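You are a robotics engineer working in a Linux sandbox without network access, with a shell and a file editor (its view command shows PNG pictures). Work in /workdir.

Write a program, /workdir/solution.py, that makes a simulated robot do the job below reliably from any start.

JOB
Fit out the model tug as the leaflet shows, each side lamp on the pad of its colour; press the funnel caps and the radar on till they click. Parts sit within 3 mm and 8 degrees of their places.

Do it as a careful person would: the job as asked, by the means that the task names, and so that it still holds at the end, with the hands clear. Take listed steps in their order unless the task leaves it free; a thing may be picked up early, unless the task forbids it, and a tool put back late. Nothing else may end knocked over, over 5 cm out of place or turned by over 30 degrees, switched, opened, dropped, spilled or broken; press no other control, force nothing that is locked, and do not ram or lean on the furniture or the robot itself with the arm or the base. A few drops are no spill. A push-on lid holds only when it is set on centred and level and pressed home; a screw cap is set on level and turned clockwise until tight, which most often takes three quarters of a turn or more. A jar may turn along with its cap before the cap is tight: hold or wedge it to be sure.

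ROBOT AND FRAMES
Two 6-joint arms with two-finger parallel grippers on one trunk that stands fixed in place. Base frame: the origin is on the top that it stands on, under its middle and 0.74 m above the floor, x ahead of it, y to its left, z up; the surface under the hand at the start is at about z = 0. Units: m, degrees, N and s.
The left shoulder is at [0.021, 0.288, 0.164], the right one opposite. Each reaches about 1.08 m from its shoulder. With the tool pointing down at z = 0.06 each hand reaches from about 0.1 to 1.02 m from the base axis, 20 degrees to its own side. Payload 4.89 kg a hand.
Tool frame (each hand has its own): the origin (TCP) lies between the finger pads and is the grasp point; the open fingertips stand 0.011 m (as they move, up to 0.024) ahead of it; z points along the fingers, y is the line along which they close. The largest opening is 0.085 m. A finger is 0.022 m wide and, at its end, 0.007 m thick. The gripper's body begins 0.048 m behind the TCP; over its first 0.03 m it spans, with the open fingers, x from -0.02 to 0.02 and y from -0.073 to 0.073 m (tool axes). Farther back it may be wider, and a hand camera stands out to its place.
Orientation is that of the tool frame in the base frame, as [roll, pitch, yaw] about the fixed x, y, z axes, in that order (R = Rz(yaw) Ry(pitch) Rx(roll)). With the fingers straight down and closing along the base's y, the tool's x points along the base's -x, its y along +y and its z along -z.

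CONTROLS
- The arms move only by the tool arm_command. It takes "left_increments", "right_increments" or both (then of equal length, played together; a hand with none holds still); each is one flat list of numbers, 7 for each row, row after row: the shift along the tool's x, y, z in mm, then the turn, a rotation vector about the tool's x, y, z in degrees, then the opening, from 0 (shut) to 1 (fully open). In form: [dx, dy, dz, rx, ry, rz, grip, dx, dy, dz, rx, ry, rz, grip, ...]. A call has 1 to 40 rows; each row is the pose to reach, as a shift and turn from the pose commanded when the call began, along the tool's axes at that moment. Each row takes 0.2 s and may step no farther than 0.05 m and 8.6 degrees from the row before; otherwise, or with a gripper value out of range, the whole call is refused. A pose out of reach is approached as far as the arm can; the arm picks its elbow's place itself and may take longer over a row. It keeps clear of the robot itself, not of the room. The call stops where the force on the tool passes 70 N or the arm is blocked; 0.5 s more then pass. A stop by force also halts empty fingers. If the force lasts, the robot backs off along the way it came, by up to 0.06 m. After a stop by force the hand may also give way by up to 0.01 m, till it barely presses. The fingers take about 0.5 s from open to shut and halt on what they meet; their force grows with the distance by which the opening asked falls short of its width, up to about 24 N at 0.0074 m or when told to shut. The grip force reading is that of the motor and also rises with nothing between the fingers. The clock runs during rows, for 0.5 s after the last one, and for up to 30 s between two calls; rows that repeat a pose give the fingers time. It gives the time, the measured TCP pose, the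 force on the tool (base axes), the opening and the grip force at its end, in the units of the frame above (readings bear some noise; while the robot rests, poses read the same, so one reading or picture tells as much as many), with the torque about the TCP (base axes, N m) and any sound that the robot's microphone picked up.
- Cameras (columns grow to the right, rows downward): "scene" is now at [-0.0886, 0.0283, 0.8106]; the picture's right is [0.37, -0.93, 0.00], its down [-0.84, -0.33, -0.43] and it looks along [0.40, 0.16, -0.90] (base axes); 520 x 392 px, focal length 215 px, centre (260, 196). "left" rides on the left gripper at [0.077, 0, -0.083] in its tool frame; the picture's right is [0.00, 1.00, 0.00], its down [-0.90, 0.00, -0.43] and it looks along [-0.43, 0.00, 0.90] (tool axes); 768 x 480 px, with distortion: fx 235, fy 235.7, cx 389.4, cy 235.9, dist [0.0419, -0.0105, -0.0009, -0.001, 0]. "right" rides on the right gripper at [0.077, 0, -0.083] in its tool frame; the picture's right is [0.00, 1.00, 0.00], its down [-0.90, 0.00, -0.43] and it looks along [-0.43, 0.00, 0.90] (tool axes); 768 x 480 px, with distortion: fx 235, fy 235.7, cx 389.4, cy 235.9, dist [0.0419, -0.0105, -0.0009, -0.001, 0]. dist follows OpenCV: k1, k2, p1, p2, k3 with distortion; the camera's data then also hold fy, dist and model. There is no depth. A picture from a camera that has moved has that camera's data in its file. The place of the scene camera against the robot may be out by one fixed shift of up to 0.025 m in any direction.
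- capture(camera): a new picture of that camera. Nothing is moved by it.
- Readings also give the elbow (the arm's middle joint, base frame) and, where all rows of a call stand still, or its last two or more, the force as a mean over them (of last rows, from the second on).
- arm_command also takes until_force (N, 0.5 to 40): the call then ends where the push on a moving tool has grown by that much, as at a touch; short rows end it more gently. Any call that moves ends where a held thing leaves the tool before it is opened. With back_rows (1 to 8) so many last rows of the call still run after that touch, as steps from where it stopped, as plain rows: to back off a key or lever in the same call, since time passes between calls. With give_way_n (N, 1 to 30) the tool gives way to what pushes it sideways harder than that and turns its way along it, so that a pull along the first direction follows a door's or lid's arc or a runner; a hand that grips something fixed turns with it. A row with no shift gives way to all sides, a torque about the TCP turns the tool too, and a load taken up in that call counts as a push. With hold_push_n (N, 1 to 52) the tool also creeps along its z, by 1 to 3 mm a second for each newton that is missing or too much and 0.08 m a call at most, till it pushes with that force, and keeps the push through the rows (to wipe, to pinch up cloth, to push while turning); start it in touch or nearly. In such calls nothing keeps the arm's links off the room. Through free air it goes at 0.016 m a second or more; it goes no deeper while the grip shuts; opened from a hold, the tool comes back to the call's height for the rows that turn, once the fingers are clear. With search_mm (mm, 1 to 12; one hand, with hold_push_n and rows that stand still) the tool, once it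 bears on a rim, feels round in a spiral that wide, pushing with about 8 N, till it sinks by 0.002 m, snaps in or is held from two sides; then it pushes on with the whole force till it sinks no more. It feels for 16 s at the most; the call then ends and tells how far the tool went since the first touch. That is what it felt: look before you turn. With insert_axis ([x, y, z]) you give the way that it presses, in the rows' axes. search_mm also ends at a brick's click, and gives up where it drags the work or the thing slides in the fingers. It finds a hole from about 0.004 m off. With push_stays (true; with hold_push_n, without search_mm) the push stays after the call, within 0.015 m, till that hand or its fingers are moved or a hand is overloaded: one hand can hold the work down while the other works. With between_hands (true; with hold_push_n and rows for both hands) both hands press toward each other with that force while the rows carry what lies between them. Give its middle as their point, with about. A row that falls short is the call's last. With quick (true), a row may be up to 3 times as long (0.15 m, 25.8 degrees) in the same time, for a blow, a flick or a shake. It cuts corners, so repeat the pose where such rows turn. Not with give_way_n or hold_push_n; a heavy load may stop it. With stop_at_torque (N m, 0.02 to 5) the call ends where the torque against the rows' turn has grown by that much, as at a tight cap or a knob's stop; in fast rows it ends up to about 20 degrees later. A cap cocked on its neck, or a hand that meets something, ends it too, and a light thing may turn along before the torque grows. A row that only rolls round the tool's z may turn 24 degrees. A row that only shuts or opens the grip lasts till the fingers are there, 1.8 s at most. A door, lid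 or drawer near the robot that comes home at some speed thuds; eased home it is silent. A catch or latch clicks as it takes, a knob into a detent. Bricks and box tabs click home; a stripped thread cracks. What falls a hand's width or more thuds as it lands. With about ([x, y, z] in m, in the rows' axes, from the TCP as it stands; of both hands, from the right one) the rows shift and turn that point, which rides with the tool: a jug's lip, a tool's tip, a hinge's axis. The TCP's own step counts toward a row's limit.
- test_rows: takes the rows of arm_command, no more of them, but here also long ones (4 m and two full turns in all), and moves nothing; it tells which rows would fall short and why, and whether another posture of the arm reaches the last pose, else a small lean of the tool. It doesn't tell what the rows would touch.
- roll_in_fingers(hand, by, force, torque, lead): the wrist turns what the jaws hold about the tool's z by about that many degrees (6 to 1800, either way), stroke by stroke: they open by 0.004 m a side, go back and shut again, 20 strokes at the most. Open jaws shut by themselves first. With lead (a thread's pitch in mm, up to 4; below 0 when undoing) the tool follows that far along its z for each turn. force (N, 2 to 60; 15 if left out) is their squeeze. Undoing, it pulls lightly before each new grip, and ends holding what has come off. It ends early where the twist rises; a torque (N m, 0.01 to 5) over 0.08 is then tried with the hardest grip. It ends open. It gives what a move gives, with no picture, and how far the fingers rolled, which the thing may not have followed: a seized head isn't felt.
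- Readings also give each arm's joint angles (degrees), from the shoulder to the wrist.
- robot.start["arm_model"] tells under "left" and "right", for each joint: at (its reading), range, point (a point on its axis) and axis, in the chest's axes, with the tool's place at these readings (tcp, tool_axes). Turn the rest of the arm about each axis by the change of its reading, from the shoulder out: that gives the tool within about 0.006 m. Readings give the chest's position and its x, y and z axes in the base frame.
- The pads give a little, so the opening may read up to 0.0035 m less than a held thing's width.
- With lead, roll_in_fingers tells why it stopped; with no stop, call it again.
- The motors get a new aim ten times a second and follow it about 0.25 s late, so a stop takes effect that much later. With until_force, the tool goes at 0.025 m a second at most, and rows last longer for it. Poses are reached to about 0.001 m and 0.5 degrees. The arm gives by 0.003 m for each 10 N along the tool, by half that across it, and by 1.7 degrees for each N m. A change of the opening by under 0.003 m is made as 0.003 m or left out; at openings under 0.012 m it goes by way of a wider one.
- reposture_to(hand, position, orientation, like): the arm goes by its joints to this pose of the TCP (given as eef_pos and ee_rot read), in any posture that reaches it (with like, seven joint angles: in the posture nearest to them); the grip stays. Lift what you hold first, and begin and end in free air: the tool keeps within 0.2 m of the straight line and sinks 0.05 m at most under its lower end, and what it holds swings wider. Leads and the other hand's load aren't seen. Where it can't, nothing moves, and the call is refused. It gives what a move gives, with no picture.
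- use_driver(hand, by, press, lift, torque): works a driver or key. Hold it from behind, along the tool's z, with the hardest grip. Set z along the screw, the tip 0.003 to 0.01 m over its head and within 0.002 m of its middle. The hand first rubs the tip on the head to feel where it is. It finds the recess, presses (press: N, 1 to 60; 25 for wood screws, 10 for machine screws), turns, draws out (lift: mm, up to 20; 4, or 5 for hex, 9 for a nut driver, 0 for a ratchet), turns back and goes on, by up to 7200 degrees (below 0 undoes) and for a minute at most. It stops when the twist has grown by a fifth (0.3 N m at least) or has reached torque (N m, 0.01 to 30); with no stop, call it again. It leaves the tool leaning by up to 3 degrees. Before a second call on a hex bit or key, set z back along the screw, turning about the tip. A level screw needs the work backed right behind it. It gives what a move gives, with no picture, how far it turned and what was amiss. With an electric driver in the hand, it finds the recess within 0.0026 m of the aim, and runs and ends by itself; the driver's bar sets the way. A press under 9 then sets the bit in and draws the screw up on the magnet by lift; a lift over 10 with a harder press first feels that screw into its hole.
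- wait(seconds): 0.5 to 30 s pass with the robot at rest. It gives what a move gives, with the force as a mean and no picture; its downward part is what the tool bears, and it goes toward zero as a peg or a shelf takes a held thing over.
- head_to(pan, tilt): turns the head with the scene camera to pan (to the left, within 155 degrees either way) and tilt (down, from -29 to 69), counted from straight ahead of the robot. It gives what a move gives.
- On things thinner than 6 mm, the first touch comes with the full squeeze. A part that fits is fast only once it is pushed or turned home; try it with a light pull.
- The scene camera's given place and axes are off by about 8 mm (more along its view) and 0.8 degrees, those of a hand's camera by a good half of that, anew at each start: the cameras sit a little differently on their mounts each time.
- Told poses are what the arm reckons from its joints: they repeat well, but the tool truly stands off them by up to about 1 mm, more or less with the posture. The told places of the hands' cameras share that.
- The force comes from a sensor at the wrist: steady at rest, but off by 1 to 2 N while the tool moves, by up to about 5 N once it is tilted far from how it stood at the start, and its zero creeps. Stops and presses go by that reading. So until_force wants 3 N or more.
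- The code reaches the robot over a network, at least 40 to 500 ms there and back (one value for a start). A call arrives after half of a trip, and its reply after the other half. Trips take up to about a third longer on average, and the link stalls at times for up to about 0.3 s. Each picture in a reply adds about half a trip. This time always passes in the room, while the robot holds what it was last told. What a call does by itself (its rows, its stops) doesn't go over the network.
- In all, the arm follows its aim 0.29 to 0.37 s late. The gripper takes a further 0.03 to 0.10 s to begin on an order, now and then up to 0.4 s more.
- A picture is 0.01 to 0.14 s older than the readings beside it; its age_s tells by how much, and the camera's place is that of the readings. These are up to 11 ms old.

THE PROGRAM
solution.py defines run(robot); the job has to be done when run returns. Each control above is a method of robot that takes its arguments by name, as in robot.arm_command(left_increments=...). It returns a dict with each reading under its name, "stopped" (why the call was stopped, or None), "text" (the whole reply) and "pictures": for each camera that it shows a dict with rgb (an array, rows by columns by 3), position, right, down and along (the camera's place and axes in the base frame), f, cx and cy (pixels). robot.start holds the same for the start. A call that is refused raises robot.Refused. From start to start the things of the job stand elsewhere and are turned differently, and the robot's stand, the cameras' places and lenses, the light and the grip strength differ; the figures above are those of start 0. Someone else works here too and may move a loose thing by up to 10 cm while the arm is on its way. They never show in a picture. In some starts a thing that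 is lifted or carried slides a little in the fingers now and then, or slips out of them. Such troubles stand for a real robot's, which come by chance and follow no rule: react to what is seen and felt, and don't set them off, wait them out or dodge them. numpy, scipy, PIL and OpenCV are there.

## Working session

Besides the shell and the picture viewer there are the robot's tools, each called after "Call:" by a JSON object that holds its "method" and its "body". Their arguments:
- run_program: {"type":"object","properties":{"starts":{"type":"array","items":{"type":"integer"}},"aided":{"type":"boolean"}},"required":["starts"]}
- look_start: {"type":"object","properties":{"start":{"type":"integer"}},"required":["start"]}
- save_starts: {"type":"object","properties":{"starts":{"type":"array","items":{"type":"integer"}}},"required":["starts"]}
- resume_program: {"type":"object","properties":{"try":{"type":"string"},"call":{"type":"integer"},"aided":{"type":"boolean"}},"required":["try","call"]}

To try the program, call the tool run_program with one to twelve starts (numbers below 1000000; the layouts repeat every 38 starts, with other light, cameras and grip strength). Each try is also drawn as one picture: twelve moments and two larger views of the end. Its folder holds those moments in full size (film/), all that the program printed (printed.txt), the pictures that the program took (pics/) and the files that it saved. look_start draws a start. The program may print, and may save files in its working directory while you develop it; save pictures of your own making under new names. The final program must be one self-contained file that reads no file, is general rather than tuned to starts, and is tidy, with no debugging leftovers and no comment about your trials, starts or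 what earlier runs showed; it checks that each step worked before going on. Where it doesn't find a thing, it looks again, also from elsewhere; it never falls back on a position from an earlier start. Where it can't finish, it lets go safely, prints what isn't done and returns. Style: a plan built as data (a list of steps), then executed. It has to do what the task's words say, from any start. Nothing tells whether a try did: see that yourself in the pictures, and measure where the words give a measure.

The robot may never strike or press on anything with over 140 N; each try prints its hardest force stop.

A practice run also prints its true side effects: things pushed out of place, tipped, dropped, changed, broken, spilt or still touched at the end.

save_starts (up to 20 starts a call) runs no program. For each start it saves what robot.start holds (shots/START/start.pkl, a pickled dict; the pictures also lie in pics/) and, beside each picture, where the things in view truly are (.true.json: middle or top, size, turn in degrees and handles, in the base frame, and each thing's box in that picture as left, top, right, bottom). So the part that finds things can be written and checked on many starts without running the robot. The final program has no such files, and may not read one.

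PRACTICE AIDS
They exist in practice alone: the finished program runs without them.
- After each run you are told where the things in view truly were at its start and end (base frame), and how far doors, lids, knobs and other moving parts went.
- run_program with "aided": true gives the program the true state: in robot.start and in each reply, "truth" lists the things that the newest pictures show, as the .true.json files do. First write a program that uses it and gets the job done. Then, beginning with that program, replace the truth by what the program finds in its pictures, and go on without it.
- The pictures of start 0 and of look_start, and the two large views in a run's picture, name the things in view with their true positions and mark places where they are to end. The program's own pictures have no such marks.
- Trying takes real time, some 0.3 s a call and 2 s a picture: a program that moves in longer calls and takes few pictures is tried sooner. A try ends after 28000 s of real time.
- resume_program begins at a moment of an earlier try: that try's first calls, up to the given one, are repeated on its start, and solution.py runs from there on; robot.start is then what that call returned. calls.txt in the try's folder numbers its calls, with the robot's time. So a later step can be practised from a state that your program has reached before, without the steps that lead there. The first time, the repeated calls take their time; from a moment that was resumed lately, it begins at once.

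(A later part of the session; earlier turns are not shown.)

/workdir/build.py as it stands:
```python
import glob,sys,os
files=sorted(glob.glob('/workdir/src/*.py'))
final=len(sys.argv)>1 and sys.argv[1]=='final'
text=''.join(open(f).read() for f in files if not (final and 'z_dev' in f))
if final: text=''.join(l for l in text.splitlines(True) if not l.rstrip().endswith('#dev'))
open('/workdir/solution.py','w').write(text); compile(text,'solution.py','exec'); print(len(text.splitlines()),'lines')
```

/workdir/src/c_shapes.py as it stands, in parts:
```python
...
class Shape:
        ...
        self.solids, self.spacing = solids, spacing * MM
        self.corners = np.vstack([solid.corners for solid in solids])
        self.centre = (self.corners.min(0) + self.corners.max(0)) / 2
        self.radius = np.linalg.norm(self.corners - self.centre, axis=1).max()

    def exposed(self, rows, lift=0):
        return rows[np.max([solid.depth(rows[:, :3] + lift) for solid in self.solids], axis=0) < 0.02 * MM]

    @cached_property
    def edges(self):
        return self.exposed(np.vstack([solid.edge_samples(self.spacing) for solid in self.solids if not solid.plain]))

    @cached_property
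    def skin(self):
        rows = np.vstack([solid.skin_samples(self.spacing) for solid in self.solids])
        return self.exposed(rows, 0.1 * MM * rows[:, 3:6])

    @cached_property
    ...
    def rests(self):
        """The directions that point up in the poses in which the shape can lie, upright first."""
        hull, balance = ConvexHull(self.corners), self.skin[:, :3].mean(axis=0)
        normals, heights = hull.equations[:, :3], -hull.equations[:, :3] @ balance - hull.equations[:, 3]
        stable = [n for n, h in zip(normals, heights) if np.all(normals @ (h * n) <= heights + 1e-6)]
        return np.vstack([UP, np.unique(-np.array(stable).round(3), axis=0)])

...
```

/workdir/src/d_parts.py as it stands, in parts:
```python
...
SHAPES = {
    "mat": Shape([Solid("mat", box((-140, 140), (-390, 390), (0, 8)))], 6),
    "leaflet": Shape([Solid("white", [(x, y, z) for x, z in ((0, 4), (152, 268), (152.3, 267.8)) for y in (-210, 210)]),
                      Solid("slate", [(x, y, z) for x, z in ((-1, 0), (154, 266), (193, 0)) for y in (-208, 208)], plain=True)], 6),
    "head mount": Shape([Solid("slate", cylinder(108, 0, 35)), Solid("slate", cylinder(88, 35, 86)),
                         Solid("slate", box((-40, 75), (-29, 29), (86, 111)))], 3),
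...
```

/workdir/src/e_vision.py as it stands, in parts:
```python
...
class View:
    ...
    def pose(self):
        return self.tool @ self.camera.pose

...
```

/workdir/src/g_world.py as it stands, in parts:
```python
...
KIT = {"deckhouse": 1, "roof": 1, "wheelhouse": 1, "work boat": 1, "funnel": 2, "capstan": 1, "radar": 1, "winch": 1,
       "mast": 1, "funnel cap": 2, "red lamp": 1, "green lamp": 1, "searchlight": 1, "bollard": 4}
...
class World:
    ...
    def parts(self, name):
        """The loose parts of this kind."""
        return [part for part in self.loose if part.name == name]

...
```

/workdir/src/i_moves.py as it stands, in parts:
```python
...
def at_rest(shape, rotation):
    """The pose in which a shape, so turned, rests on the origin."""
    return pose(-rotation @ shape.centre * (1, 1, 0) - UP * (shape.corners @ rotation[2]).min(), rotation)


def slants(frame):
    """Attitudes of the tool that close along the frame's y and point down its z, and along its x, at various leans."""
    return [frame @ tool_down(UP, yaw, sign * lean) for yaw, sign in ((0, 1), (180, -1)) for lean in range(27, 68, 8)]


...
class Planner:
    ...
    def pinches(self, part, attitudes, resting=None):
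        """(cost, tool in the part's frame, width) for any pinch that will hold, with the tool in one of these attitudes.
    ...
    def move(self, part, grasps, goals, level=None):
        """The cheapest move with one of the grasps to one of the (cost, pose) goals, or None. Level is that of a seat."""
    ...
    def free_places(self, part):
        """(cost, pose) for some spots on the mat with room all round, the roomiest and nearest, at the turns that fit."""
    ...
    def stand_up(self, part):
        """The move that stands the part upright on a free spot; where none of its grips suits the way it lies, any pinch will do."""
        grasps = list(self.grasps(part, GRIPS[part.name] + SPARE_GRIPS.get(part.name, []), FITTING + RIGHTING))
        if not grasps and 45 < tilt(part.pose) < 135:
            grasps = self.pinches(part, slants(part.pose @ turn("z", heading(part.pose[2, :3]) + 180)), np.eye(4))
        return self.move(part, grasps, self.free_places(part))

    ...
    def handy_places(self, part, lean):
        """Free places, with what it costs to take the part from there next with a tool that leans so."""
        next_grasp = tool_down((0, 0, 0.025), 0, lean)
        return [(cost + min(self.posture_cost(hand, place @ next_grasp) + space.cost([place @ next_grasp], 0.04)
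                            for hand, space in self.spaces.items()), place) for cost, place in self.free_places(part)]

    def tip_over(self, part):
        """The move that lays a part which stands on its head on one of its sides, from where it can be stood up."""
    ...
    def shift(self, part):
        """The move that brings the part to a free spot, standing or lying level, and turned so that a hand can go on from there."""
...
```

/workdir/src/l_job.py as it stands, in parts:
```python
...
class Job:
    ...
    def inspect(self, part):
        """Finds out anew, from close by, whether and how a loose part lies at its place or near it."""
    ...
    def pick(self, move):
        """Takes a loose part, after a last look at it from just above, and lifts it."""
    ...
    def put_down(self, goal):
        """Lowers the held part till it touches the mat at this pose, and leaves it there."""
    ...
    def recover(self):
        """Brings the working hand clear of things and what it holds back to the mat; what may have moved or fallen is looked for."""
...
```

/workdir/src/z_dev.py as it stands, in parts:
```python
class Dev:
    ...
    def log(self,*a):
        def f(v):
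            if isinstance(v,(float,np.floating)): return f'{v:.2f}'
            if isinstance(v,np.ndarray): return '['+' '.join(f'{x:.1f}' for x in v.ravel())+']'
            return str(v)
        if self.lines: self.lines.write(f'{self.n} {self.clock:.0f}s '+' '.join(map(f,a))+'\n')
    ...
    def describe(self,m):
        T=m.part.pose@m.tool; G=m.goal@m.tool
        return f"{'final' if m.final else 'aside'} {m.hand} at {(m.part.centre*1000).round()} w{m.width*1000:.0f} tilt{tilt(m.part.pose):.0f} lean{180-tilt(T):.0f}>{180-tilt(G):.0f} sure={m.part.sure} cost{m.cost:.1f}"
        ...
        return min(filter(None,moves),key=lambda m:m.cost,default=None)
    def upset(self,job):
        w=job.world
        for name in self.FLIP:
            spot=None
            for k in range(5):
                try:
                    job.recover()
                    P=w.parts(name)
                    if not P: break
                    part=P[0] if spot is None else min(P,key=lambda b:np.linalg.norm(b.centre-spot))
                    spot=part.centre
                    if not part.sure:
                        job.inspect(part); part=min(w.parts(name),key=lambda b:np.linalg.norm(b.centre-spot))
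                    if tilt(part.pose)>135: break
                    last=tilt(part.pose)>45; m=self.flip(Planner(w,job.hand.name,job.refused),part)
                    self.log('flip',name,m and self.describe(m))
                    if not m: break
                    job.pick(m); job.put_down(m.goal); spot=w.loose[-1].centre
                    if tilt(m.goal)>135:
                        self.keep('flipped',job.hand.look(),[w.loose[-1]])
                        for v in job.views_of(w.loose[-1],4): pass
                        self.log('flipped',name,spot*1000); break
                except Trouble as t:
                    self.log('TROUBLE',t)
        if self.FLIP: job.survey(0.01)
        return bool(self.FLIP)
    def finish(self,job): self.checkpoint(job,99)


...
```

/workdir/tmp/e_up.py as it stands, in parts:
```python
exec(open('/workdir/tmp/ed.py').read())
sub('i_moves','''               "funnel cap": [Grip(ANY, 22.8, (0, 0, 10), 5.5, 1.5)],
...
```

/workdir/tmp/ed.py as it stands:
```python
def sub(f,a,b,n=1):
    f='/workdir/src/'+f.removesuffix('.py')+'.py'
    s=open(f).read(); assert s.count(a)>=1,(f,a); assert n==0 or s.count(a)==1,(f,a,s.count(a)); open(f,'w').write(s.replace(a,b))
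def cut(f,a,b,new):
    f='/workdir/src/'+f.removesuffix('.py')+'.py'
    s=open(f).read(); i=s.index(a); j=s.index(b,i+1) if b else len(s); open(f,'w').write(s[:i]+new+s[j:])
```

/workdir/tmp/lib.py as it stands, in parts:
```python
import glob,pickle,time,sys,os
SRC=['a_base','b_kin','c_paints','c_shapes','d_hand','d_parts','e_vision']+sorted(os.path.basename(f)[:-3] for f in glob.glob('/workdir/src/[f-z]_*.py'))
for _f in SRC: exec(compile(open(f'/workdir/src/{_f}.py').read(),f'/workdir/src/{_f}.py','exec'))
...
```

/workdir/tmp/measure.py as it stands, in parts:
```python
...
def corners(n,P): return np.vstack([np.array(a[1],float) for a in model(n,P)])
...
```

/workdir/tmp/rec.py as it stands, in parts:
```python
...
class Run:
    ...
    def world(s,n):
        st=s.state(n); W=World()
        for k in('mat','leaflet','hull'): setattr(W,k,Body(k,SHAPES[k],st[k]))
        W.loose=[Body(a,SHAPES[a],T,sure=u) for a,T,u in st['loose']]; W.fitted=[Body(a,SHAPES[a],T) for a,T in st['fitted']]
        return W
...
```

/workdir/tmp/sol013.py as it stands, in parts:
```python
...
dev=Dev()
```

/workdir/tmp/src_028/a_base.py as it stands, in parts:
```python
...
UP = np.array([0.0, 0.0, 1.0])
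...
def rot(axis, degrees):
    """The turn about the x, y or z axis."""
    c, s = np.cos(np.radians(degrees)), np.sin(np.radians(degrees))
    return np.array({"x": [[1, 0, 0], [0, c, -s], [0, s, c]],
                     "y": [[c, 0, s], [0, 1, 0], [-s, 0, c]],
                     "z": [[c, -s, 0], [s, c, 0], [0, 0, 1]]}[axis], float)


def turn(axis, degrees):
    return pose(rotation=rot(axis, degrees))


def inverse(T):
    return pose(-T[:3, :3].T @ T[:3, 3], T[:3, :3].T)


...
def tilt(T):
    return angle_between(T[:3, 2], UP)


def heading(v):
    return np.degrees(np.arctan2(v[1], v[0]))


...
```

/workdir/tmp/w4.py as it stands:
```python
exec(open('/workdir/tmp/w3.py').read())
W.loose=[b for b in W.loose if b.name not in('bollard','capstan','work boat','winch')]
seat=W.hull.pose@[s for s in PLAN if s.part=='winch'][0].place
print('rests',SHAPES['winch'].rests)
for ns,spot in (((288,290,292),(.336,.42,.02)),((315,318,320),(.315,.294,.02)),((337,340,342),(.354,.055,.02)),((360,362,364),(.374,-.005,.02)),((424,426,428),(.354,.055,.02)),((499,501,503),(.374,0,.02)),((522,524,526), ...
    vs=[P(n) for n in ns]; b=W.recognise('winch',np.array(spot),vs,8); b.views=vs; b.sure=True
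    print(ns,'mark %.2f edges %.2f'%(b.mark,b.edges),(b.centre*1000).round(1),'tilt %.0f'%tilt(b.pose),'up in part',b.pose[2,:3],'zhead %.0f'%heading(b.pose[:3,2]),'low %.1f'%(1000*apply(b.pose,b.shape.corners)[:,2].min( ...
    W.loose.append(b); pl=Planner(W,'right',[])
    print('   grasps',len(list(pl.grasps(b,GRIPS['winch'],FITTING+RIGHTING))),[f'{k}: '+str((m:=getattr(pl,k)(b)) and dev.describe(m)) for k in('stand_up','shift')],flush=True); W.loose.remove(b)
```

```bash
cd /workdir && export OMP_NUM_THREADS=1; python3 - <<'EOF'
exec(open('/workdir/tmp/ed.py').read())
sub('i_moves','heading(part.pose[2, :3]) + 180)), np.eye(4))','heading(part.pose[2, :3]))), np.eye(4))')
sub('i_moves',"close along the frame's y and point down its z, and along its x, at various leans.","close along the frame's y and point against both its x and its z.")
EOF
N=5 timeout 500 python3 tmp/chain.py winch searchlight; python3 tmp/w4.py | grep -v "^ \[\|^rests"
```

```text
 winch [-0.97 -0.   -0.23] ['0>ok', '0>ok', '0>ok', '0>ok', '0>ok'] 4s
 winch [-0.   -0.99 -0.12] ['0>ok', '0>ok', '0>ok', '0>ok', '0>ok'] 4s
 winch [ 0.  0. -1.] ['90>0>ok', '90>0>ok', '90>0>ok', '90>0>ok', '90>90>0>ok'] 58s
 searchlight [-1.  0.  0.] ['0>ok', '0>ok', '0>ok', '90>0>ok', '0>ok'] 7s
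 searchlight [ 0. -1.  0.] ['0>ok', '0>ok', '90>0>ok', '90>0>ok', '0>ok'] 9s
 searchlight [-0.   -0.13 -0.99] ['90>0>ok', '90>0>ok', '90>0>ok', '90>0>ok', '90>0>ok'] 36s
 searchlight [ 0.53 -0.85  0.03] ['0>ok', '0>ok', '90>0>ok', '0>ok', '90>0>ok'] 20s
 searchlight [ 0.79 -0.61  0.06] ['0>ok', '0>ok', '0>ok', '0>ok', '0>ok'] 14s
 searchlight [ 0.99 -0.1  -0.  ] ['0>ok', '90>0>ok', '90>0>ok', '90>0>ok', '90>0>ok'] 23s
237 237
(288, 290, 292) mark 0.98 edges 0.22 [337.  420.9  19.8] tilt 102 up in part [ 0.98 -0.   -0.21] zhead 69 low 6.8
   grasps 0 ['stand_up: None', 'shift: aside right at [337. 421.  20.] w43 tilt102 lean0>12 sure=True cost0.2']
(315, 318, 320) mark 0.96 edges 0.22 [314.7 294.   19.9] tilt 103 up in part [-0.98  0.   -0.22] zhead -126 low 6.9
   grasps 1 ['stand_up: None', 'shift: aside right at [315. 294.  20.] w43 tilt103 lean0>13 sure=True cost-0.4']
(337, 340, 342) mark 1.04 edges 0.25 [351.8  50.7  19.9] tilt 102 up in part [-0.98 -0.   -0.2 ] zhead -120 low 6.9
   grasps 0 ['stand_up: aside right at [352.  51.  20.] w42 tilt102 lean40>62 sure=True cost4.6', 'shift: aside right at [352.  51.  20.] w42 tilt102 lean0>12 sure=True cost-0.2']
(360, 362, 364) mark 0.99 edges 0.25 [374.1  -9.6  19.9] tilt 102 up in part [-0.98  0.01 -0.22] zhead -91 low 6.8
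   grasps 1 ['stand_up: aside right at [374. -10.  20.] w42 tilt102 lean40>62 sure=True cost4.7', 'shift: aside right at [374. -10.  20.] w42 tilt102 lean0>12 sure=True cost-0.3']
(424, 426, 428) mark 0.99 edges 0.20 [354.2  51.   19.9] tilt 101 up in part [-0.98  0.   -0.2 ] zhead -89 low 6.8
   grasps 1 ['stand_up: aside right at [354.  51.  20.] w42 tilt101 lean39>62 sure=True cost4.6', 'shift: aside right at [354.  51.  20.] w42 tilt101 lean0>11 sure=True cost-0.3']
(499, 501, 503) mark 0.80 edges 0.31 [353.2   2.9  22.6] tilt 180 up in part [-0.    0.01 -1.  ] zhead 133 low 6.7
   grasps 0 ['stand_up: None', 'shift: aside right at [353.   3.  23.] w42 tilt180 lean0>0 sure=True cost-0.8']
(522, 524, 526) mark 0.93 edges 0.16 [354.6  53.2  21.5] tilt 99 up in part [-0.99 -0.   -0.16] zhead 90 low 8.2
   grasps 3 ['stand_up: None', 'shift: aside right at [355.  53.  22.] w42 tilt99 lean0>9 sure=True cost-0.3']
(547, 549, 551) mark 0.97 edges 0.24 [373.9  -2.2  19.6] tilt 103 up in part [-0.98 -0.01 -0.22] zhead 90 low 6.6
   grasps 0 ['stand_up: aside right at [374.  -2.  20.] w42 tilt103 lean41>62 sure=True cost4.9', 'shift: aside right at [374.  -2.  20.] w42 tilt103 lean0>13 sure=True cost-0.3']
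(776, 778, 780) mark 0.93 edges 0.15 [353.6  52.5  20.2] tilt 98 up in part [ 0.99  0.01 -0.15] zhead 89 low 6.6
   grasps 1 ['stand_up: aside right at [354.  53.  20.] w42 tilt98 lean36>62 sure=True cost6.2', 'shift: aside right at [354.  53.  20.] w42 tilt98 lean0>8 sure=True cost-0.3']
```

```bash
cd /workdir && export OMP_NUM_THREADS=1; python3 - <<'EOF'
exec(open('/workdir/tmp/lib.py').read())
for name in KIT:
    S=SHAPES[name]; hull=ConvexHull(S.corners); out=[]
    vol=np.average([so.corners[so.hull.vertices].mean(0) for so in S.solids],axis=0,weights=[so.hull.volume for so in S.solids])
    def rests(balance,tol=1e-6):
        normals,heights=hull.equations[:,:3],-hull.equations[:,:3]@balance-hull.equations[:,3]
        return np.unique(-np.array([n for n,h in zip(normals,heights) if np.all(normals@(h*n)<=heights+tol)]).round(3),axis=0)
    b=S.skin[:,:3].mean(0); A=rests(b); B=rests(b,4e-4); C=rests(vol)
    new=lambda X:sorted({round(np.degrees(np.arccos(np.clip(x[2],-1,1)))) for x in X if (A@x).max()<.996})
    print(name,(b*1000).round(1),(vol*1000).round(1),len(A),len(B),len(C),'tol adds',new(B),'vol adds',new(C))
EOF
```

```text
deckhouse [-0.   0.  14.4] [-0.  0. 14.] 6 6 6 tol adds [] vol adds []
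roof [-1.3  0.   6.6] [5.2 0.  6.2] 8 8 8 tol adds [] vol adds []
wheelhouse [-1.1 -0.  15.5] [ 5.  0. 15.] 12 23 16 tol adds [151] vol adds []
work boat [-0.   0.1  8.8] [0.  0.  8.7] 6 6 6 tol adds [] vol adds []
funnel [-0.  -0.  21.5] [-0.  -0.  21.5] 26 74 26 tol adds [] vol adds []
capstan [-0.   0.  12.9] [-0.  -0.  12.7] 49 49 49 tol adds [] vol adds []
radar [ 0.  -0.  11.7] [-0.  -0.  10.9] 14 26 18 tol adds [50, 90, 104] vol adds [50]
winch [-0.  -0.  13.1] [-0.  -0.  11.8] 6 10 10 tol adds [90] vol adds [90]
mast [ 0.  -0.  28.3] [-0.  -0.  24.2] 26 50 26 tol adds [] vol adds []
funnel cap [ 0.  -0.   6.7] [-0.  -0.   6.4] 50 50 50 tol adds [] vol adds []
red lamp [0. 0. 9.] [-0.  -0.   9.4] 26 29 26 tol adds [138] vol adds []
green lamp [0. 0. 9.] [-0.  -0.   9.4] 26 29 26 tol adds [138] vol adds []
searchlight [ 0.4  0.  12.8] [-0.4 -0.  12.9] 12 46 14 tol adds [83, 87, 88, 89, 92, 93, 147] vol adds [88]
bollard [ 0.   0.  10.3] [-0.  -0.  10.2] 49 54 49 tol adds [161] vol adds []
```

```bash
cd /workdir && export OMP_NUM_THREADS=1; python3 - <<'EOF'
exec(open('/workdir/tmp/ed.py').read())
cut('c_shapes','''        """The directions that point up in the poses''','''    @cached_property
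    def probes''','''        """The directions that point up in the poses in which the shape can lie, be it hollow or solid; upright first."""
        faces, stable = ConvexHull(self.corners).equations, []
        bulk = np.average([solid.centre for solid in self.solids], axis=0, weights=[solid.hull.volume for solid in self.solids])
        for balance in (self.skin[:, :3].mean(axis=0), bulk):
            normals, heights = faces[:, :3], -faces[:, :3] @ balance - faces[:, 3]
            stable += [n for n, h in zip(normals, heights) if np.all(normals @ (h * n) <= heights + 1e-6)]
        return np.vstack([UP, np.unique(-np.array(stable).round(3), axis=0)])

''')
EOF
python3 - <<'EOF'
exec(open('/workdir/tmp/lib.py').read())
print({n:len(SHAPES[n].rests) for n in KIT})
EOF
python3 tmp/w4.py | grep -v "^ \[\|^rests"; N=3 timeout 400 python3 tmp/chain.py winch radar
```

```text
{'deckhouse': 7, 'roof': 9, 'wheelhouse': 18, 'work boat': 7, 'funnel': 27, 'capstan': 50, 'radar': 19, 'winch': 11, 'mast': 27, 'funnel cap': 51, 'red lamp': 27, 'green lamp': 27, 'searchlight': 15, 'bollard': 50}
237 237
(288, 290, 292) mark 0.97 edges 0.22 [337.  421.   19.7] tilt 102 up in part [ 0.98  0.   -0.2 ] zhead 69 low 6.7
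   grasps 0 ['stand_up: None', 'shift: aside right at [337. 421.  20.] w43 tilt102 lean0>12 sure=True cost0.2']
(315, 318, 320) mark 0.96 edges 0.22 [314.7 294.   19.9] tilt 102 up in part [-0.98  0.   -0.22] zhead -126 low 6.9
   grasps 1 ['stand_up: None', 'shift: aside right at [315. 294.  20.] w43 tilt102 lean0>12 sure=True cost-0.4']
(337, 340, 342) mark 1.05 edges 0.26 [351.7  50.7  19.9] tilt 102 up in part [-0.98 -0.   -0.2 ] zhead -120 low 6.9
   grasps 1 ['stand_up: aside right at [352.  51.  20.] w42 tilt102 lean40>62 sure=True cost4.6', 'shift: aside right at [352.  51.  20.] w42 tilt102 lean0>12 sure=True cost-0.2']
(360, 362, 364) mark 0.99 edges 0.25 [374.1  -9.6  19.9] tilt 102 up in part [-0.98  0.01 -0.22] zhead -91 low 6.8
   grasps 1 ['stand_up: aside right at [374. -10.  20.] w42 tilt102 lean40>62 sure=True cost4.7', 'shift: aside right at [374. -10.  20.] w42 tilt102 lean0>12 sure=True cost-0.3']
(424, 426, 428) mark 1.00 edges 0.20 [354.2  51.1  19.9] tilt 101 up in part [-0.98  0.   -0.2 ] zhead -89 low 6.8
   grasps 1 ['stand_up: aside right at [354.  51.  20.] w42 tilt101 lean39>62 sure=True cost4.6', 'shift: aside right at [354.  51.  20.] w42 tilt101 lean0>11 sure=True cost-0.2']
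(499, 501, 503) mark 0.80 edges 0.31 [353.2   2.9  22.6] tilt 180 up in part [ 0.   -0.01 -1.  ] zhead 130 low 6.8
   grasps 0 ['stand_up: None', 'shift: aside right at [353.   3.  23.] w42 tilt180 lean0>0 sure=True cost-0.8']
(522, 524, 526) mark 1.01 edges 0.22 [354.6  53.8  20.8] tilt 90 up in part [-1.   -0.01  0.  ] zhead 90 low 6.5
   grasps 2 ['stand_up: aside right at [355.  54.  21.] w42 tilt90 lean35>55 sure=True cost3.1', 'shift: aside right at [355.  54.  21.] w42 tilt90 lean0>0 sure=True cost-0.3']
(547, 549, 551) mark 0.96 edges 0.24 [373.9  -2.2  19.6] tilt 103 up in part [-0.98 -0.01 -0.22] zhead 90 low 6.6
   grasps 0 ['stand_up: aside right at [374.  -2.  20.] w42 tilt103 lean41>62 sure=True cost4.9', 'shift: aside right at [374.  -2.  20.] w42 tilt103 lean0>13 sure=True cost-0.3']
(776, 778, 780) mark 0.99 edges 0.22 [353.4  53.7  20.9] tilt 90 up in part [-1.   -0.01 -0.  ] zhead 90 low 6.8
   grasps 2 ['stand_up: aside right at [353.  54.  21.] w42 tilt90 lean35>55 sure=True cost3.1', 'shift: aside right at [353.  54.  21.] w42 tilt90 lean0>0 sure=True cost-0.3']
 winch [-1. -0. -0.] ['0>ok', '0>ok', '0>ok'] 3s
 winch [-0.97 -0.   -0.23] ['0>ok', '0>ok', '0>ok'] 2s
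 winch [ 0. -1.  0.] ['0>ok', '0>ok', '0>ok'] 3s
 winch [ 0.  0. -1.] ['90>0>ok', '90>0>ok', '90>0>ok'] 33s
 radar [-0.99 -0.13  0.  ] ['90>0>ok', '0>ok', '90>0>ok'] 7s
 radar [-0.86  0.   -0.51] ['90>0>ok', '90>0>ok', '90>0>ok'] 51s
 radar [-0.29 -0.71  0.64] ['0>ok', '90>0>ok', '0>ok'] 6s
 radar [-0.1  -0.75  0.65] ['0>ok', '0>ok', '0>ok'] 1s
 radar [-0. -0. -1.] ['90>0>ok', '90>0>ok', '90>0>ok'] 10s
```

```bash
cd /workdir && python3 build.py && sed -n 392,397p runs/034_start327/calls.txt
```

```text
2254 lines
392 920.1 s arm_command
393 921.8 s arm_command
394 924.0 s arm_command
395 927.3 s arm_command
396 927.7 s capture
397 931.3 s arm_command
```

Call:
{"method": "resume_program", "body": {"try": "034_start327", "call": 396}}

```text
start 327: the program ran to its end; ended at 3953 s after 1104 calls; force stops 0; side effects: none; picture: runs/035_start327/film.png
truly, at the start (base frame, m): tug hull middle [0.18, 0.07, 0.042], turned 91.0 degrees; deckhouse middle [0.208, 0.339, 0.027], turned -167.0 degrees; wheelhouse middle [0.45, 0.397, 0.027], turned 80.0 degrees; funnel middle [0.118, -0.152, 0.024], turned 156.0 degrees; funnel middle [0.343, -0.325, 0.032], turned 29.0 degrees; wheelhouse roof middle [0.376, 0.189, 0.019], turned -20.0 degrees; mast middle [0.474, -0.302, 0.039], turned -70.0 degrees; red side lamp middle [0.472, -0.169, 0.018], turned -33.0 degrees; green side lamp middle [0.321, -0.236, 0.018], turned -113.0 degrees; towing winch middle [0.362, 0.457, 0.021], turned -95.0 degrees; work boat middle [0.38, 0.301, 0.017], turned 143.0 degrees; capstan middle [0.273, -0.087, 0.021], turned -170.0 degrees; bollard middle [0.368, -0.01, 0.018], turned -85.0 degrees; bollard middle [0.492, -0.208, 0.01], turned 21.0 degrees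; bollard middle [0.465, -0.264, 0.018], turned 139.0 degrees; bollard middle [0.493, -0.029, 0.007], turned -119.0 degrees
truly, at the end (base frame, m): tug hull middle [0.18, 0.07, 0.042], turned 91.0 degrees; deckhouse middle [0.208, 0.339, 0.027], turned -167.0 degrees; wheelhouse middle [0.45, 0.397, 0.027], turned 80.0 degrees; funnel middle [0.118, -0.152, 0.024], turned 156.0 degrees; funnel middle [0.343, -0.325, 0.032], turned 29.0 degrees; wheelhouse roof middle [0.376, 0.189, 0.019], turned -20.0 degrees; mast middle [0.474, -0.302, 0.039], turned -70.0 degrees; searchlight middle [0.277, -0.019, 0.021], turned -161.0 degrees; towing winch middle [0.373, -0.008, 0.021], turned -120.0 degrees; work boat middle [0.177, -0.042, 0.08], turned 91.0 degrees; capstan middle [0.173, 0.21, 0.083], turned -104.0 degrees; bollard middle [0.146, 0.177, 0.077], turned 38.0 degrees; bollard middle [0.199, -0.078, 0.083], turned 60.0 degrees; bollard middle [0.155, -0.079, 0.078], turned -100.0 degrees; bollard middle [0.2, 0.178, 0.084], turned -57.0 degrees; funnel cap middle [0.216, -0.326, 0.016], turned 165.0 degrees
bollard: there is no way to take the bollard
bollard: there is no way to take the bollard
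bollard: there is no way to take the bollard
bollard: the fingers did not close on the bollard as they should
bollard: there is no way to take the bollard
bollard: no bollard is to be seen
bollard: there is no way to take the bollard
bollard: no bollard is to be seen
bollard: there is no way to take the bollard
bollard: there is no way to take the bollard
bollard: there is no way to take the bollard
bollard: no bollard is to be seen
bollard: there is no way to take the bollard
bollard: no bollard is to be seen
Not done: bollard, capstan, work boat, winch, deckhouse, funnel, funnel, wheelhouse, funnel cap, funnel cap, roof, searchlight, green lamp, red lamp, mast, radar
```

```bash
cd /workdir; cp tmp/solution_034.py solution.py; cut -c1-220 runs/035_start327/log.txt | grep -v "^[0-9]* [0-9]*s hull\|held" | head -90
```

```text
6 941s room 0.15 0.23 0.21
45 1021s room 0.14 0.23 0.17
45 1021s room 0.23 0.40 0.20
45 1021s survey 86.54 missing ['capstan', 'bollard', 'bollard'] hull [179.8 70.2 41.9] 90.92 7.17 work boat:0.62 bollard:0.64 bollard:0.50
45 1021s STEP 0 bollard cpu 86.54 MB 247
45 1021s move bollard aside left at [208. -86.  18.] w16 tilt58 lean46>12 sure=False cost1.5
52 1066s inspect bollard 0.35 0.04 [-3.1 1.2 2.0 -28.6 90.0 -94.6] 53.91
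52 1066s move bollard aside right at [130. 176.  73.] w21 tilt86 lean0>4 sure=False cost-0.0
58 1103s inspect bollard 0.78 0.29 [14.7 10.6 14.2 -104.5 2.2 93.2] 7.14
58 1103s move bollard final right at [146. 177.  77.] w16 tilt7 lean5>5 sure=True cost0.0
61 1119s confirm 1.07 0.78 [-0.0 -0.1 0.0 -0.0 0.3 -0.3]
63 1125s at grasp [-0.0 0.7 0.2 -0.2 0.1 0.1] [-1.2 -1.1 0.7]
64 1126s width 15.50 15.80 [-1.4 -0.6 1.4]
65 1126s settled 0 [-0.4 0.0 -0.1] [0.2 0.0 0.0]
71 1137s SLID 0.08 0.28 [-0.0 0.2 -1.8 7.3 2.5 -0.0]
72 1140s lined up [0.6 -0.4 13.2]
74 1143s lowered [0.5 -0.8 13.2]
76 1145s SLID 0.07 0.15 [-0.4 1.4 -12.1 -0.6 -0.1 0.0]
77 1147s lined up [-0.4 0.1 12.0]
79 1153s lowered [0.4 0.1 0.7]
82 1156s sits bollard 0.58 0.20 [-0.1 0.2 -0.1 -0.0 -0.0 0.2] []
82 1156s STEP 1 bollard cpu 146.38 MB 247
82 1156s move None None
92 1197s inspect bollard 0.27 0.06 [-1.2 1.2 -3.0 -0.4 -1.6 60.1] 84.74
92 1197s TROUBLE there is no way to take the bollard
132 1282s survey 227.11 missing ['capstan', 'bollard'] hull [179.7 70.2 42.1] 90.82 6.90 bollard:0.71 bollard:0.46
132 1282s move bollard final right at [153. -79.  98.] w16 tilt7 lean6>12 sure=False cost0.1
138 1323s inspect bollard 0.96 0.35 [-0.1 -0.1 -0.3 0.7 0.4 152.6] 7.17
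138 1323s move bollard final right at [153. -79.  98.] w16 tilt7 lean5>12 sure=True cost0.1
141 1330s confirm 1.08 0.96 [0.1 -0.1 0.0 -0.1 -0.2 -0.1]
143 1336s at grasp [1.3 1.5 0.1 -0.1 0.0 0.2] [-1.4 -1.3 0.7]
144 1338s width 15.50 15.80 [-1.7 -0.6 1.7]
145 1338s settled 0 [0.2 0.0 0.0] [0.2 -0.2 0.0]
151 1349s SLID 0.10 0.20 [0.2 -0.0 0.7 -0.1 0.3 -0.0]
153 1353s lined up [0.7 -0.6 14.3]
156 1358s lowered [1.1 -0.3 13.6]
158 1359s SLID 0.04 0.14 [-0.8 0.1 -13.7 -0.1 0.1 0.0]
159 1362s lined up [-0.8 0.2 11.8]
161 1367s lowered [0.6 -0.0 -0.1]
164 1371s sits bollard 0.86 0.24 [0.1 -0.2 0.0 0.4 0.3 -0.0] []
164 1371s STEP 2 bollard cpu 241.75 MB 247
164 1371s move bollard aside left at [604. 273.  10.] w16 tilt6 lean40>34 sure=False cost4.9
174 1411s inspect bollard 0.29 0.07 [7.8 10.8 4.7 -62.8 -99.6 134.5] 84.78
214 1493s survey 313.99 missing ['capstan'] hull [179.6 70.1 41.9] 90.80 7.00 bollard:0.51
214 1493s move bollard final right at [197. -77. 103.] w16 tilt6 lean6>6 sure=False cost0.0
220 1535s inspect bollard 0.92 0.29 [0.5 0.7 0.5 1.8 -1.7 1.7] 6.10
220 1535s move bollard final right at [197. -77. 103.] w16 tilt6 lean6>7 sure=True cost0.0
223 1540s confirm 0.97 0.92 [-0.4 -0.2 0.0 -0.4 1.5 0.2]
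225 1546s at grasp [0.2 -0.4 0.1 -0.1 -0.1 0.1] [-1.1 -0.3 0.9]
226 1548s width 15.50 15.80 [-0.8 -0.6 1.6]
227 1548s settled 0 [-0.0 0.1 -0.0] [-0.1 -0.2 0.0]
233 1559s lined up [0.9 0.5 11.7]
235 1564s lowered [0.7 -0.4 1.0]
238 1568s sits bollard 0.91 0.28 [0.1 -0.2 0.1 0.1 -0.2 -0.1] []
238 1568s STEP 3 bollard cpu 328.94 MB 248
238 1568s move None None
238 1568s inspect bollard
238 1568s TROUBLE there is no way to take the bollard
279 1650s HULL wide 0.18 [0.0 0.5 0.7 -0.1 0.2 0.0]
279 1650s survey 361.55 missing ['work boat', 'capstan'] hull [179.5 70.2 41.9] 90.89 6.95 bollard:0.47
279 1650s move None None
285 1692s inspect bollard 0.34 0.05 [-4.3 -12.8 4.7 -88.7 -31.3 -77.0] 84.95
285 1692s TROUBLE there is no way to take the bollard
324 1774s survey 403.76 missing ['capstan'] hull [179.6 70.0 42.0] 90.87 6.87 bollard:0.66
324 1774s move bollard final right at [150. 174.  98.] w16 tilt33 lean8>19 sure=False cost0.2
330 1820s inspect bollard 0.44 0.09 [3.8 -5.4 1.3 -33.6 -53.7 28.6] 48.09
369 1904s survey 438.12 missing ['capstan'] hull [179.6 70.2 42.1] 90.91 6.92 bollard:0.67
369 1904s move bollard final left at [149. 173.  98.] w16 tilt27 lean15>12 sure=False cost0.2
376 1952s inspect bollard 0.50 0.10 [0.0 0.3 -2.0 -30.9 -5.8 123.6] 6.13
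376 1952s move bollard final left at [146. 178.  97.] w16 tilt6 lean7>5 sure=True cost0.1
380 1963s confirm 0.18 0.50 [0.0 0.1 -0.1 0.2 -0.2 0.2]
382 1969s at grasp [-0.2 -0.7 -0.2 0.2 -0.2 0.2] [0.4 0.8 1.8]
383 1971s width 0.00 15.80 [0.1 0.6 2.4]
383 1971s TROUBLE the fingers did not close on the bollard as they should
385 1975s move bollard final left at [146. 178.  97.] w16 tilt6 lean7>5 sure=False cost0.1
391 1986s inspect bollard 0.48 0.08 [1.3 1.4 0.4 -15.6 9.1 53.1] 21.53
431 2074s survey 480.45 missing ['capstan'] hull [179.7 70.1 42.0] 90.92 7.06 bollard:0.69
431 2074s move bollard final right at [147. 175.  97.] w16 tilt18 lean6>5 sure=False cost0.0
438 2122s inspect bollard 0.34 0.07 [-2.3 1.4 -0.1 -3.2 18.9 -75.5] 0.78
478 2206s survey 523.17 missing ['capstan'] hull [179.6 70.2 42.0] 90.88 7.04 bollard:0.45
478 2206s move bollard aside right at [192. 231.  16.] w21 tilt74 lean40>34 sure=False cost3.4
485 2252s inspect bollard 0.50 0.08 [2.2 -5.2 3.0 16.7 7.5 10.3] 90.50
485 2252s move bollard aside left at [129.  98.  75.] w16 tilt61 lean28>33 sure=False cost1.0
491 2271s inspect bollard
530 2349s survey 582.97 missing ['capstan'] hull [179.6 70.1 42.1] 90.91 6.95 bollard:0.48
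530 2349s move None None
540 2406s inspect bollard 0.38 0.05 [-1.3 1.8 21.3 165.3 -68.5 17.2] 84.72
540 2406s TROUBLE there is no way to take the bollard
543 2415s sits bollard 1.11 0.31 [0.1 -0.2 0.1 -0.2 -0.1 0.1] []
545 2418s sits bollard 1.07 0.42 [0.1 -0.1 -0.1 0.2 0.1 0.5] []
```

```bash
cd /workdir && export OMP_NUM_THREADS=1; cp src/z_dev.py tmp/z_dev_flip.py; python3 - <<'EOF'
exec(open('/workdir/tmp/ed.py').read())
cut('z_dev','    def upset(self,job):','    def finish(','''    LAY=[('winch',0),('winch',90),('searchlight',58)]
    def upset(self,job):
        w=job.world
        for name,spin in self.LAY:
            laid=False
            for k in range(6):
                if self.n>230: return True
                try:
                    job.recover(); P=w.parts(name)
                    if not P: self.log('gone',name); break
                    part=P[0]
                    if not part.sure or laid and not part.views:
                        job.inspect(part); continue
                    pl=Planner(w,job.hand.name,job.refused); self.log('state',name,tilt(part.pose),part.pose[2,:3]*10,part.centre*1000)
                    if tilt(part.pose)<45:
                        if laid: self.log('STOOD UP',name,spin); break
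                        resting=at_rest(part.shape,rot('y',-90)@rot('z',spin))
                        m=pl.move(part,pl.pinches(part,slants(part.pose@inverse(resting)),resting),[(c,T@resting) for c,T in pl.handy_places(part,-28)])
                        laid=True
                    else: m=pl.stand_up(part) or pl.tip_over(part) or pl.shift(part); laid=True
                    self.log('move',name,m and self.describe(m))
                    if not m: break
                    job.pick(m); job.put_down(m.goal); w.loose[-1].views=[]
                except Trouble as t:
                    self.log('TROUBLE',t)
        return bool(self.LAY)
''')
EOF
python3 build.py
```

```text
2254 lines
```

Call:
{"method": "run_program", "body": {"starts": [337]}}

```text
start 337: the program ran to its end; ended at 154 s after 65 calls; force stops 0; side effects: none; picture: runs/036_start337/film.png
truly, at the start (base frame, m): tug hull middle [0.261, 0.124, 0.046], turned 94.0 degrees; deckhouse middle [0.219, 0.5, 0.026], turned -49.0 degrees; wheelhouse middle [0.401, 0.235, 0.027], turned 59.0 degrees; funnel middle [0.15, -0.035, 0.024], turned -44.0 degrees; funnel middle [0.159, -0.179, 0.011], turned 90.0 degrees; wheelhouse roof middle [0.33, 0.349, 0.019], turned -90.0 degrees; mast middle [0.361, 0.015, 0.039], turned -119.0 degrees; searchlight middle [0.345, -0.259, 0.021], turned -16.0 degrees; red side lamp middle [0.483, -0.113, 0.01], turned 92.0 degrees; green side lamp middle [0.343, -0.082, 0.018], turned -179.0 degrees; towing winch middle [0.474, 0.45, 0.024], turned 34.0 degrees; work boat middle [0.407, 0.324, 0.017], turned -141.0 degrees; capstan middle [0.214, -0.253, 0.021], turned -78.0 degrees; bollard middle [0.46, -0.063, 0.018], turned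 -172.0 degrees; bollard middle [0.427, -0.091, 0.018], turned 97.0 degrees; bollard middle [0.38, -0.024, 0.018], turned -75.0 degrees
truly, at the end (base frame, m): tug hull middle [0.261, 0.124, 0.046], turned 94.0 degrees; deckhouse middle [0.219, 0.5, 0.026], turned -49.0 degrees; wheelhouse middle [0.401, 0.235, 0.027], turned 59.0 degrees; funnel middle [0.15, -0.035, 0.024], turned -44.0 degrees; funnel middle [0.159, -0.179, 0.011], turned 90.0 degrees; wheelhouse roof middle [0.33, 0.349, 0.019], turned -90.0 degrees; mast middle [0.361, 0.015, 0.039], turned -119.0 degrees; searchlight middle [0.345, -0.259, 0.021], turned -16.0 degrees; red side lamp middle [0.483, -0.113, 0.01], turned 92.0 degrees; green side lamp middle [0.343, -0.082, 0.018], turned -179.0 degrees; towing winch middle [0.474, 0.45, 0.024], turned 34.0 degrees; work boat middle [0.407, 0.324, 0.017], turned -141.0 degrees; capstan middle [0.214, -0.253, 0.021], turned -78.0 degrees; bollard middle [0.46, -0.063, 0.018], turned -172.0 degrees; bollard middle [0.427, -0.091, 0.018], turned 97.0 degrees; bollard middle [0.38, -0.024, 0.018], turned -75.0 degrees
```

```bash
cd /workdir; cp tmp/solution_034.py solution.py; cut -c1-200 runs/036_start337/log.txt
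```

```text
6 10s room 0.18 0.35 0.26
45 71s room 0.18 0.34 0.22
45 71s room 0.22 0.39 0.25
45 71s survey 70.92 missing [] hull [260.9 123.9 45.5] 93.86 0.01 winch:0.80 work boat:0.70
45 71s STEP 0 bollard cpu 70.92 MB 248
56 128s inspect winch 0.61 0.15 [-0.5 -0.0 1.5 -1.1 3.3 -1.3] 2.61
56 128s state winch 2.61 [-0.4 -0.1 10.0] [473.9 449.8 24.9]
56 128s move winch None
56 128s state winch 2.61 [-0.4 -0.1 10.0] [473.9 449.8 24.9]
56 128s move winch None
63 146s inspect searchlight 1.15 0.30 [-1.5 -0.5 0.5 -0.1 -0.1 -3.8] 0.12
63 146s state searchlight 0.12 [0.0 -0.0 10.0] [344.0 -259.3 21.8]
63 146s move searchlight None
65 154s STEP 99  cpu 74.18 MB 248
```

```bash
cd /workdir && export OMP_NUM_THREADS=1; python3 - <<'EOF'
exec(open('/workdir/tmp/ed.py').read())
sub('z_dev',"slants(part.pose@inverse(resting)),resting),[(c,T@resting) for c,T in pl.handy_places(part,-28)])\n                        laid=True","slants(part.pose@inverse(resting)@turn('z',180)),resting),[(c,T@resting) for c,T in pl.free_places(part)])\n                        laid=bool(m); m=m or pl.stand_up(part)")
EOF
python3 - <<'EOF'
exec(open('/workdir/tmp/rec.py').read())
BALANCE=0
for r in ('036_start337/','033_start316/','033_start320/'):
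  R=Run(r); W=R.world(45); pl=Planner(W,'right',[])
  for name,spin in dev.LAY:
    part=W.parts(name)[0]; resting=at_rest(part.shape,rot('y',-90)@rot('z',spin))
    m=pl.move(part,pl.pinches(part,slants(part.pose@inverse(resting)@turn('z',180)),resting),[(c,T@resting) for c,T in pl.free_places(part)])
    print(r,name,spin,m and dev.describe(m))
EOF
python3 build.py
```

```text
036_start337/ winch 0 None
036_start337/ winch 90 None
036_start337/ searchlight 58 aside right at [ 346. -259.   21.] w17 tilt0 lean47>43 sure=False cost1.8
033_start316/ winch 0 None
033_start316/ winch 90 None
033_start316/ searchlight 58 aside left at [ 357. -365.   21.] w17 tilt0 lean31>59 sure=False cost5.0
033_start320/ winch 0 aside left at [441. 227.  24.] w42 tilt0 lean39>51 sure=False cost1.2
033_start320/ winch 90 aside left at [441. 227.  24.] w28 tilt0 lean23>67 sure=False cost3.1
033_start320/ searchlight 58 aside left at [ 272. -134.   21.] w17 tilt0 lean39>51 sure=False cost2.9
2254 lines
```

Call:
{"method": "run_program", "body": {"starts": [358]}}

```text
start 358: the program ran to its end; ended at 381 s after 198 calls; force stops 0; side effects: none; picture: runs/037_start358/film.png
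truly, at the start (base frame, m): tug hull middle [0.242, 0.074, 0.046], turned -70.0 degrees; deckhouse middle [0.24, 0.35, 0.027], turned -90.0 degrees; wheelhouse middle [0.241, 0.46, 0.024], turned 22.0 degrees; funnel middle [0.111, -0.148, 0.024], turned -64.0 degrees; funnel middle [0.262, -0.207, 0.032], turned 73.0 degrees; wheelhouse roof middle [0.433, 0.15, 0.019], turned 154.0 degrees; mast middle [0.442, -0.021, 0.039], turned 103.0 degrees; searchlight middle [0.272, -0.134, 0.021], turned -30.0 degrees; red side lamp middle [0.343, -0.15, 0.018], turned 8.0 degrees; green side lamp middle [0.473, -0.249, 0.018], turned -41.0 degrees; towing winch middle [0.442, 0.227, 0.024], turned -56.0 degrees; work boat middle [0.347, 0.397, 0.017], turned -22.0 degrees; bollard middle [0.402, 0.084, 0.018], turned 15.0 degrees; bollard middle [0.494, 0.052, 0.007], turned 75.0 degrees; bollard middle [0.438, -0.287, 0.018], turned -49.0 degrees; bollard middle [0.452, -0.161, 0.018], turned -15.0 degrees
truly, at the end (base frame, m): tug hull middle [0.242, 0.074, 0.046], turned -70.0 degrees; deckhouse middle [0.24, 0.35, 0.027], turned -90.0 degrees; wheelhouse middle [0.241, 0.46, 0.024], turned 22.0 degrees; funnel middle [0.111, -0.148, 0.024], turned -64.0 degrees; funnel middle [0.262, -0.207, 0.032], turned 73.0 degrees; wheelhouse roof middle [0.433, 0.15, 0.019], turned 154.0 degrees; mast middle [0.442, -0.021, 0.039], turned 103.0 degrees; searchlight middle [0.375, -0.224, 0.021], turned 157.0 degrees; red side lamp middle [0.343, -0.15, 0.018], turned 8.0 degrees; green side lamp middle [0.473, -0.249, 0.018], turned -41.0 degrees; towing winch middle [0.354, 0.255, 0.024], turned 0.0 degrees; work boat middle [0.347, 0.397, 0.017], turned -22.0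 degrees; capstan middle [0.202, -0.324, 0.021], turned 136.0 degrees; bollard middle [0.402, 0.084, 0.018], turned 15.0 degrees; bollard middle [0.494, 0.052, 0.007], turned 75.0 degrees; bollard middle [0.438, -0.287, 0.018], turned -49.0 degrees
```

```bash
cd /workdir; cp tmp/solution_034.py solution.py; cut -c1-200 runs/037_start358/log.txt
```

```text
6 10s room 0.12 0.28 0.25
45 71s room 0.11 0.24 0.17
45 71s room 0.22 0.37 0.26
45 71s survey 58.82 missing [] hull [242.3 74.1 45.5] -69.74 0.25 winch:0.74 wheelhouse:0.70 work boat:0.53
45 71s STEP 0 bollard cpu 58.82 MB 249
51 114s inspect winch 0.86 0.27 [-0.1 -0.3 0.6 -0.3 -0.1 -0.2] 0.30
51 114s state winch 0.30 [0.0 -0.1 10.0] [442.1 227.1 24.3]
51 114s move winch aside left at [442. 227.  24.] w42 tilt0 lean39>51 sure=True cost1.2
57 130s confirm 0.81 0.86 [-0.3 0.1 -0.6 0.3 0.1 -0.0]
59 135s at grasp [-0.2 -0.2 -0.3 -0.2 0.0 0.0] [0.3 -0.5 1.1]
60 136s width 42.00 42.00 [0.2 -0.5 1.1]
61 136s settled 0 [-0.3 -0.1 -0.0] [0.0 1.2 0.1]
65 144s held 0.14 0.17 [-0.7 0.0 -0.1 0.0 -1.3 -0.0]
75 161s inspect winch 0.96 0.18 [2.0 -0.6 3.9 19.4 -0.5 -178.3] 102.57
75 161s state winch 102.57 [-9.8 0.1 -2.2] [355.1 251.2 20.6]
75 161s move winch aside left at [355. 251.  21.] w42 tilt103 lean41>62 sure=True cost3.8
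78 166s confirm 0.75 0.96 [-0.2 -0.2 0.0 -0.1 0.5 -0.2]
80 170s at grasp [0.0 0.5 -0.6 0.1 0.4 -0.1] [0.2 0.4 0.4]
81 172s width 42.00 42.00 [-0.1 -0.6 3.3]
82 172s settled 0 [0.2 -0.1 -0.1] [-0.9 0.2 -0.0]
86 181s held 0.20 0.24 [0.0 -0.1 -0.8 0.1 -1.3 -0.2]
96 197s inspect winch 0.80 0.20 [-0.7 0.2 -0.7 -0.2 0.6 0.2] 0.49
96 197s state winch 0.49 [-0.1 -0.0 10.0] [395.0 295.4 23.5]
96 197s STOOD UP winch 0
96 197s state winch 0.49 [-0.1 -0.0 10.0] [395.0 295.4 23.5]
96 197s move winch aside left at [395. 295.  24.] w28 tilt0 lean23>67 sure=True cost1.9
100 208s confirm 0.90 0.80 [0.3 0.2 0.1 0.2 -0.5 -0.1]
102 212s at grasp [-0.2 -0.2 -0.0 0.1 -0.1 0.2] [0.0 -0.9 0.5]
103 213s width 28.00 28.00 [0.2 -0.7 0.3]
104 213s settled 0 [-0.1 0.0 -0.2] [0.5 -0.0 0.0]
107 220s held 0.18 0.21 [0.1 -0.3 0.1 -1.7 0.2 0.4]
117 237s inspect winch 1.04 0.18 [-0.1 -0.9 3.2 -5.1 0.4 0.3] 95.00
117 237s state winch 95.00 [-0.0 -10.0 -0.9] [397.2 295.9 28.6]
117 237s move winch aside left at [397. 296.  29.] w28 tilt95 lean60>35 sure=True cost2.4
120 244s confirm 1.17 1.04 [0.0 -0.0 -0.1 0.2 0.0 -0.2]
122 248s at grasp [-0.0 0.3 -0.1 -0.1 -0.1 -0.1] [-1.0 -2.9 1.7]
123 250s width 28.00 28.00 [-1.1 -2.9 1.6]
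124 250s settled 0 [-0.1 0.1 0.2] [-0.2 -0.7 -0.2]
128 258s held 0.19 0.16 [-0.1 -0.1 -2.1 -8.8 -0.1 -0.4]
138 276s inspect winch 0.80 0.19 [0.1 -0.2 -0.5 0.2 -0.5 0.4] 0.47
138 276s state winch 0.47 [0.1 -0.0 10.0] [353.9 254.7 23.7]
138 276s STOOD UP winch 90
146 291s inspect searchlight 1.04 0.24 [0.1 -0.2 0.5 0.1 -0.5 0.4] 0.47
146 291s state searchlight 0.47 [0.1 0.0 10.0] [272.1 -134.1 21.7]
146 291s move searchlight aside left at [ 272. -134.   22.] w17 tilt0 lean39>51 sure=True cost2.6
149 298s confirm 0.96 1.04 [-0.6 0.3 -0.5 -0.1 0.5 -0.8]
151 302s at grasp [0.1 0.4 0.4 -0.4 0.0 -0.1] [-0.7 0.4 0.6]
152 303s width 16.40 17.06 [-0.6 0.5 0.8]
153 303s settled 0 [-0.0 0.1 0.0] [-0.1 -0.1 0.1]
157 311s SLID 0.15 0.23 [-0.9 1.8 -0.5 4.9 3.2 0.3]
167 328s inspect searchlight 0.96 0.16 [3.0 2.0 -0.9 1.1 4.7 10.4] 86.66
167 328s state searchlight 86.66 [3.6 -9.3 0.6] [378.8 -228.0 14.8]
167 328s move searchlight aside left at [ 379. -228.   15.] w16 tilt87 lean36>51 sure=True cost2.4
170 335s confirm 0.95 0.96 [0.1 -0.5 0.2 -1.1 -0.1 3.3]
172 336s confirm 0.96 0.96 [-0.0 0.1 -0.1 0.1 -1.1 4.8]
174 338s confirm 1.02 0.96 [0.3 -0.2 0.1 -0.4 -1.2 4.8]
175 339s TROUBLE the searchlight lies otherwise than it seemed
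175 339s state searchlight 88.54 [1.5 -9.9 0.3] [378.6 -227.7 15.0]
175 339s move searchlight aside left at [ 379. -228.   15.] w14 tilt89 lean34>55 sure=True cost3.6
178 342s confirm 1.04 0.96 [0.0 0.1 -0.2 0.8 -0.1 2.8]
180 347s at grasp [-0.0 -1.0 0.1 -0.2 -0.3 0.3] [-0.8 -1.8 1.6]
181 348s width 13.60 14.00 [-0.6 -2.2 3.2]
182 348s settled 0 [-0.2 0.1 -0.0] [0.0 -0.3 -0.0]
186 357s held 0.15 0.15 [-0.1 0.4 -4.9 4.0 0.8 -0.0]
196 374s inspect searchlight 0.92 0.20 [-0.4 -0.3 -0.8 -0.8 0.2 5.4] 0.89
198 381s STEP 99  cpu 76.44 MB 249
```

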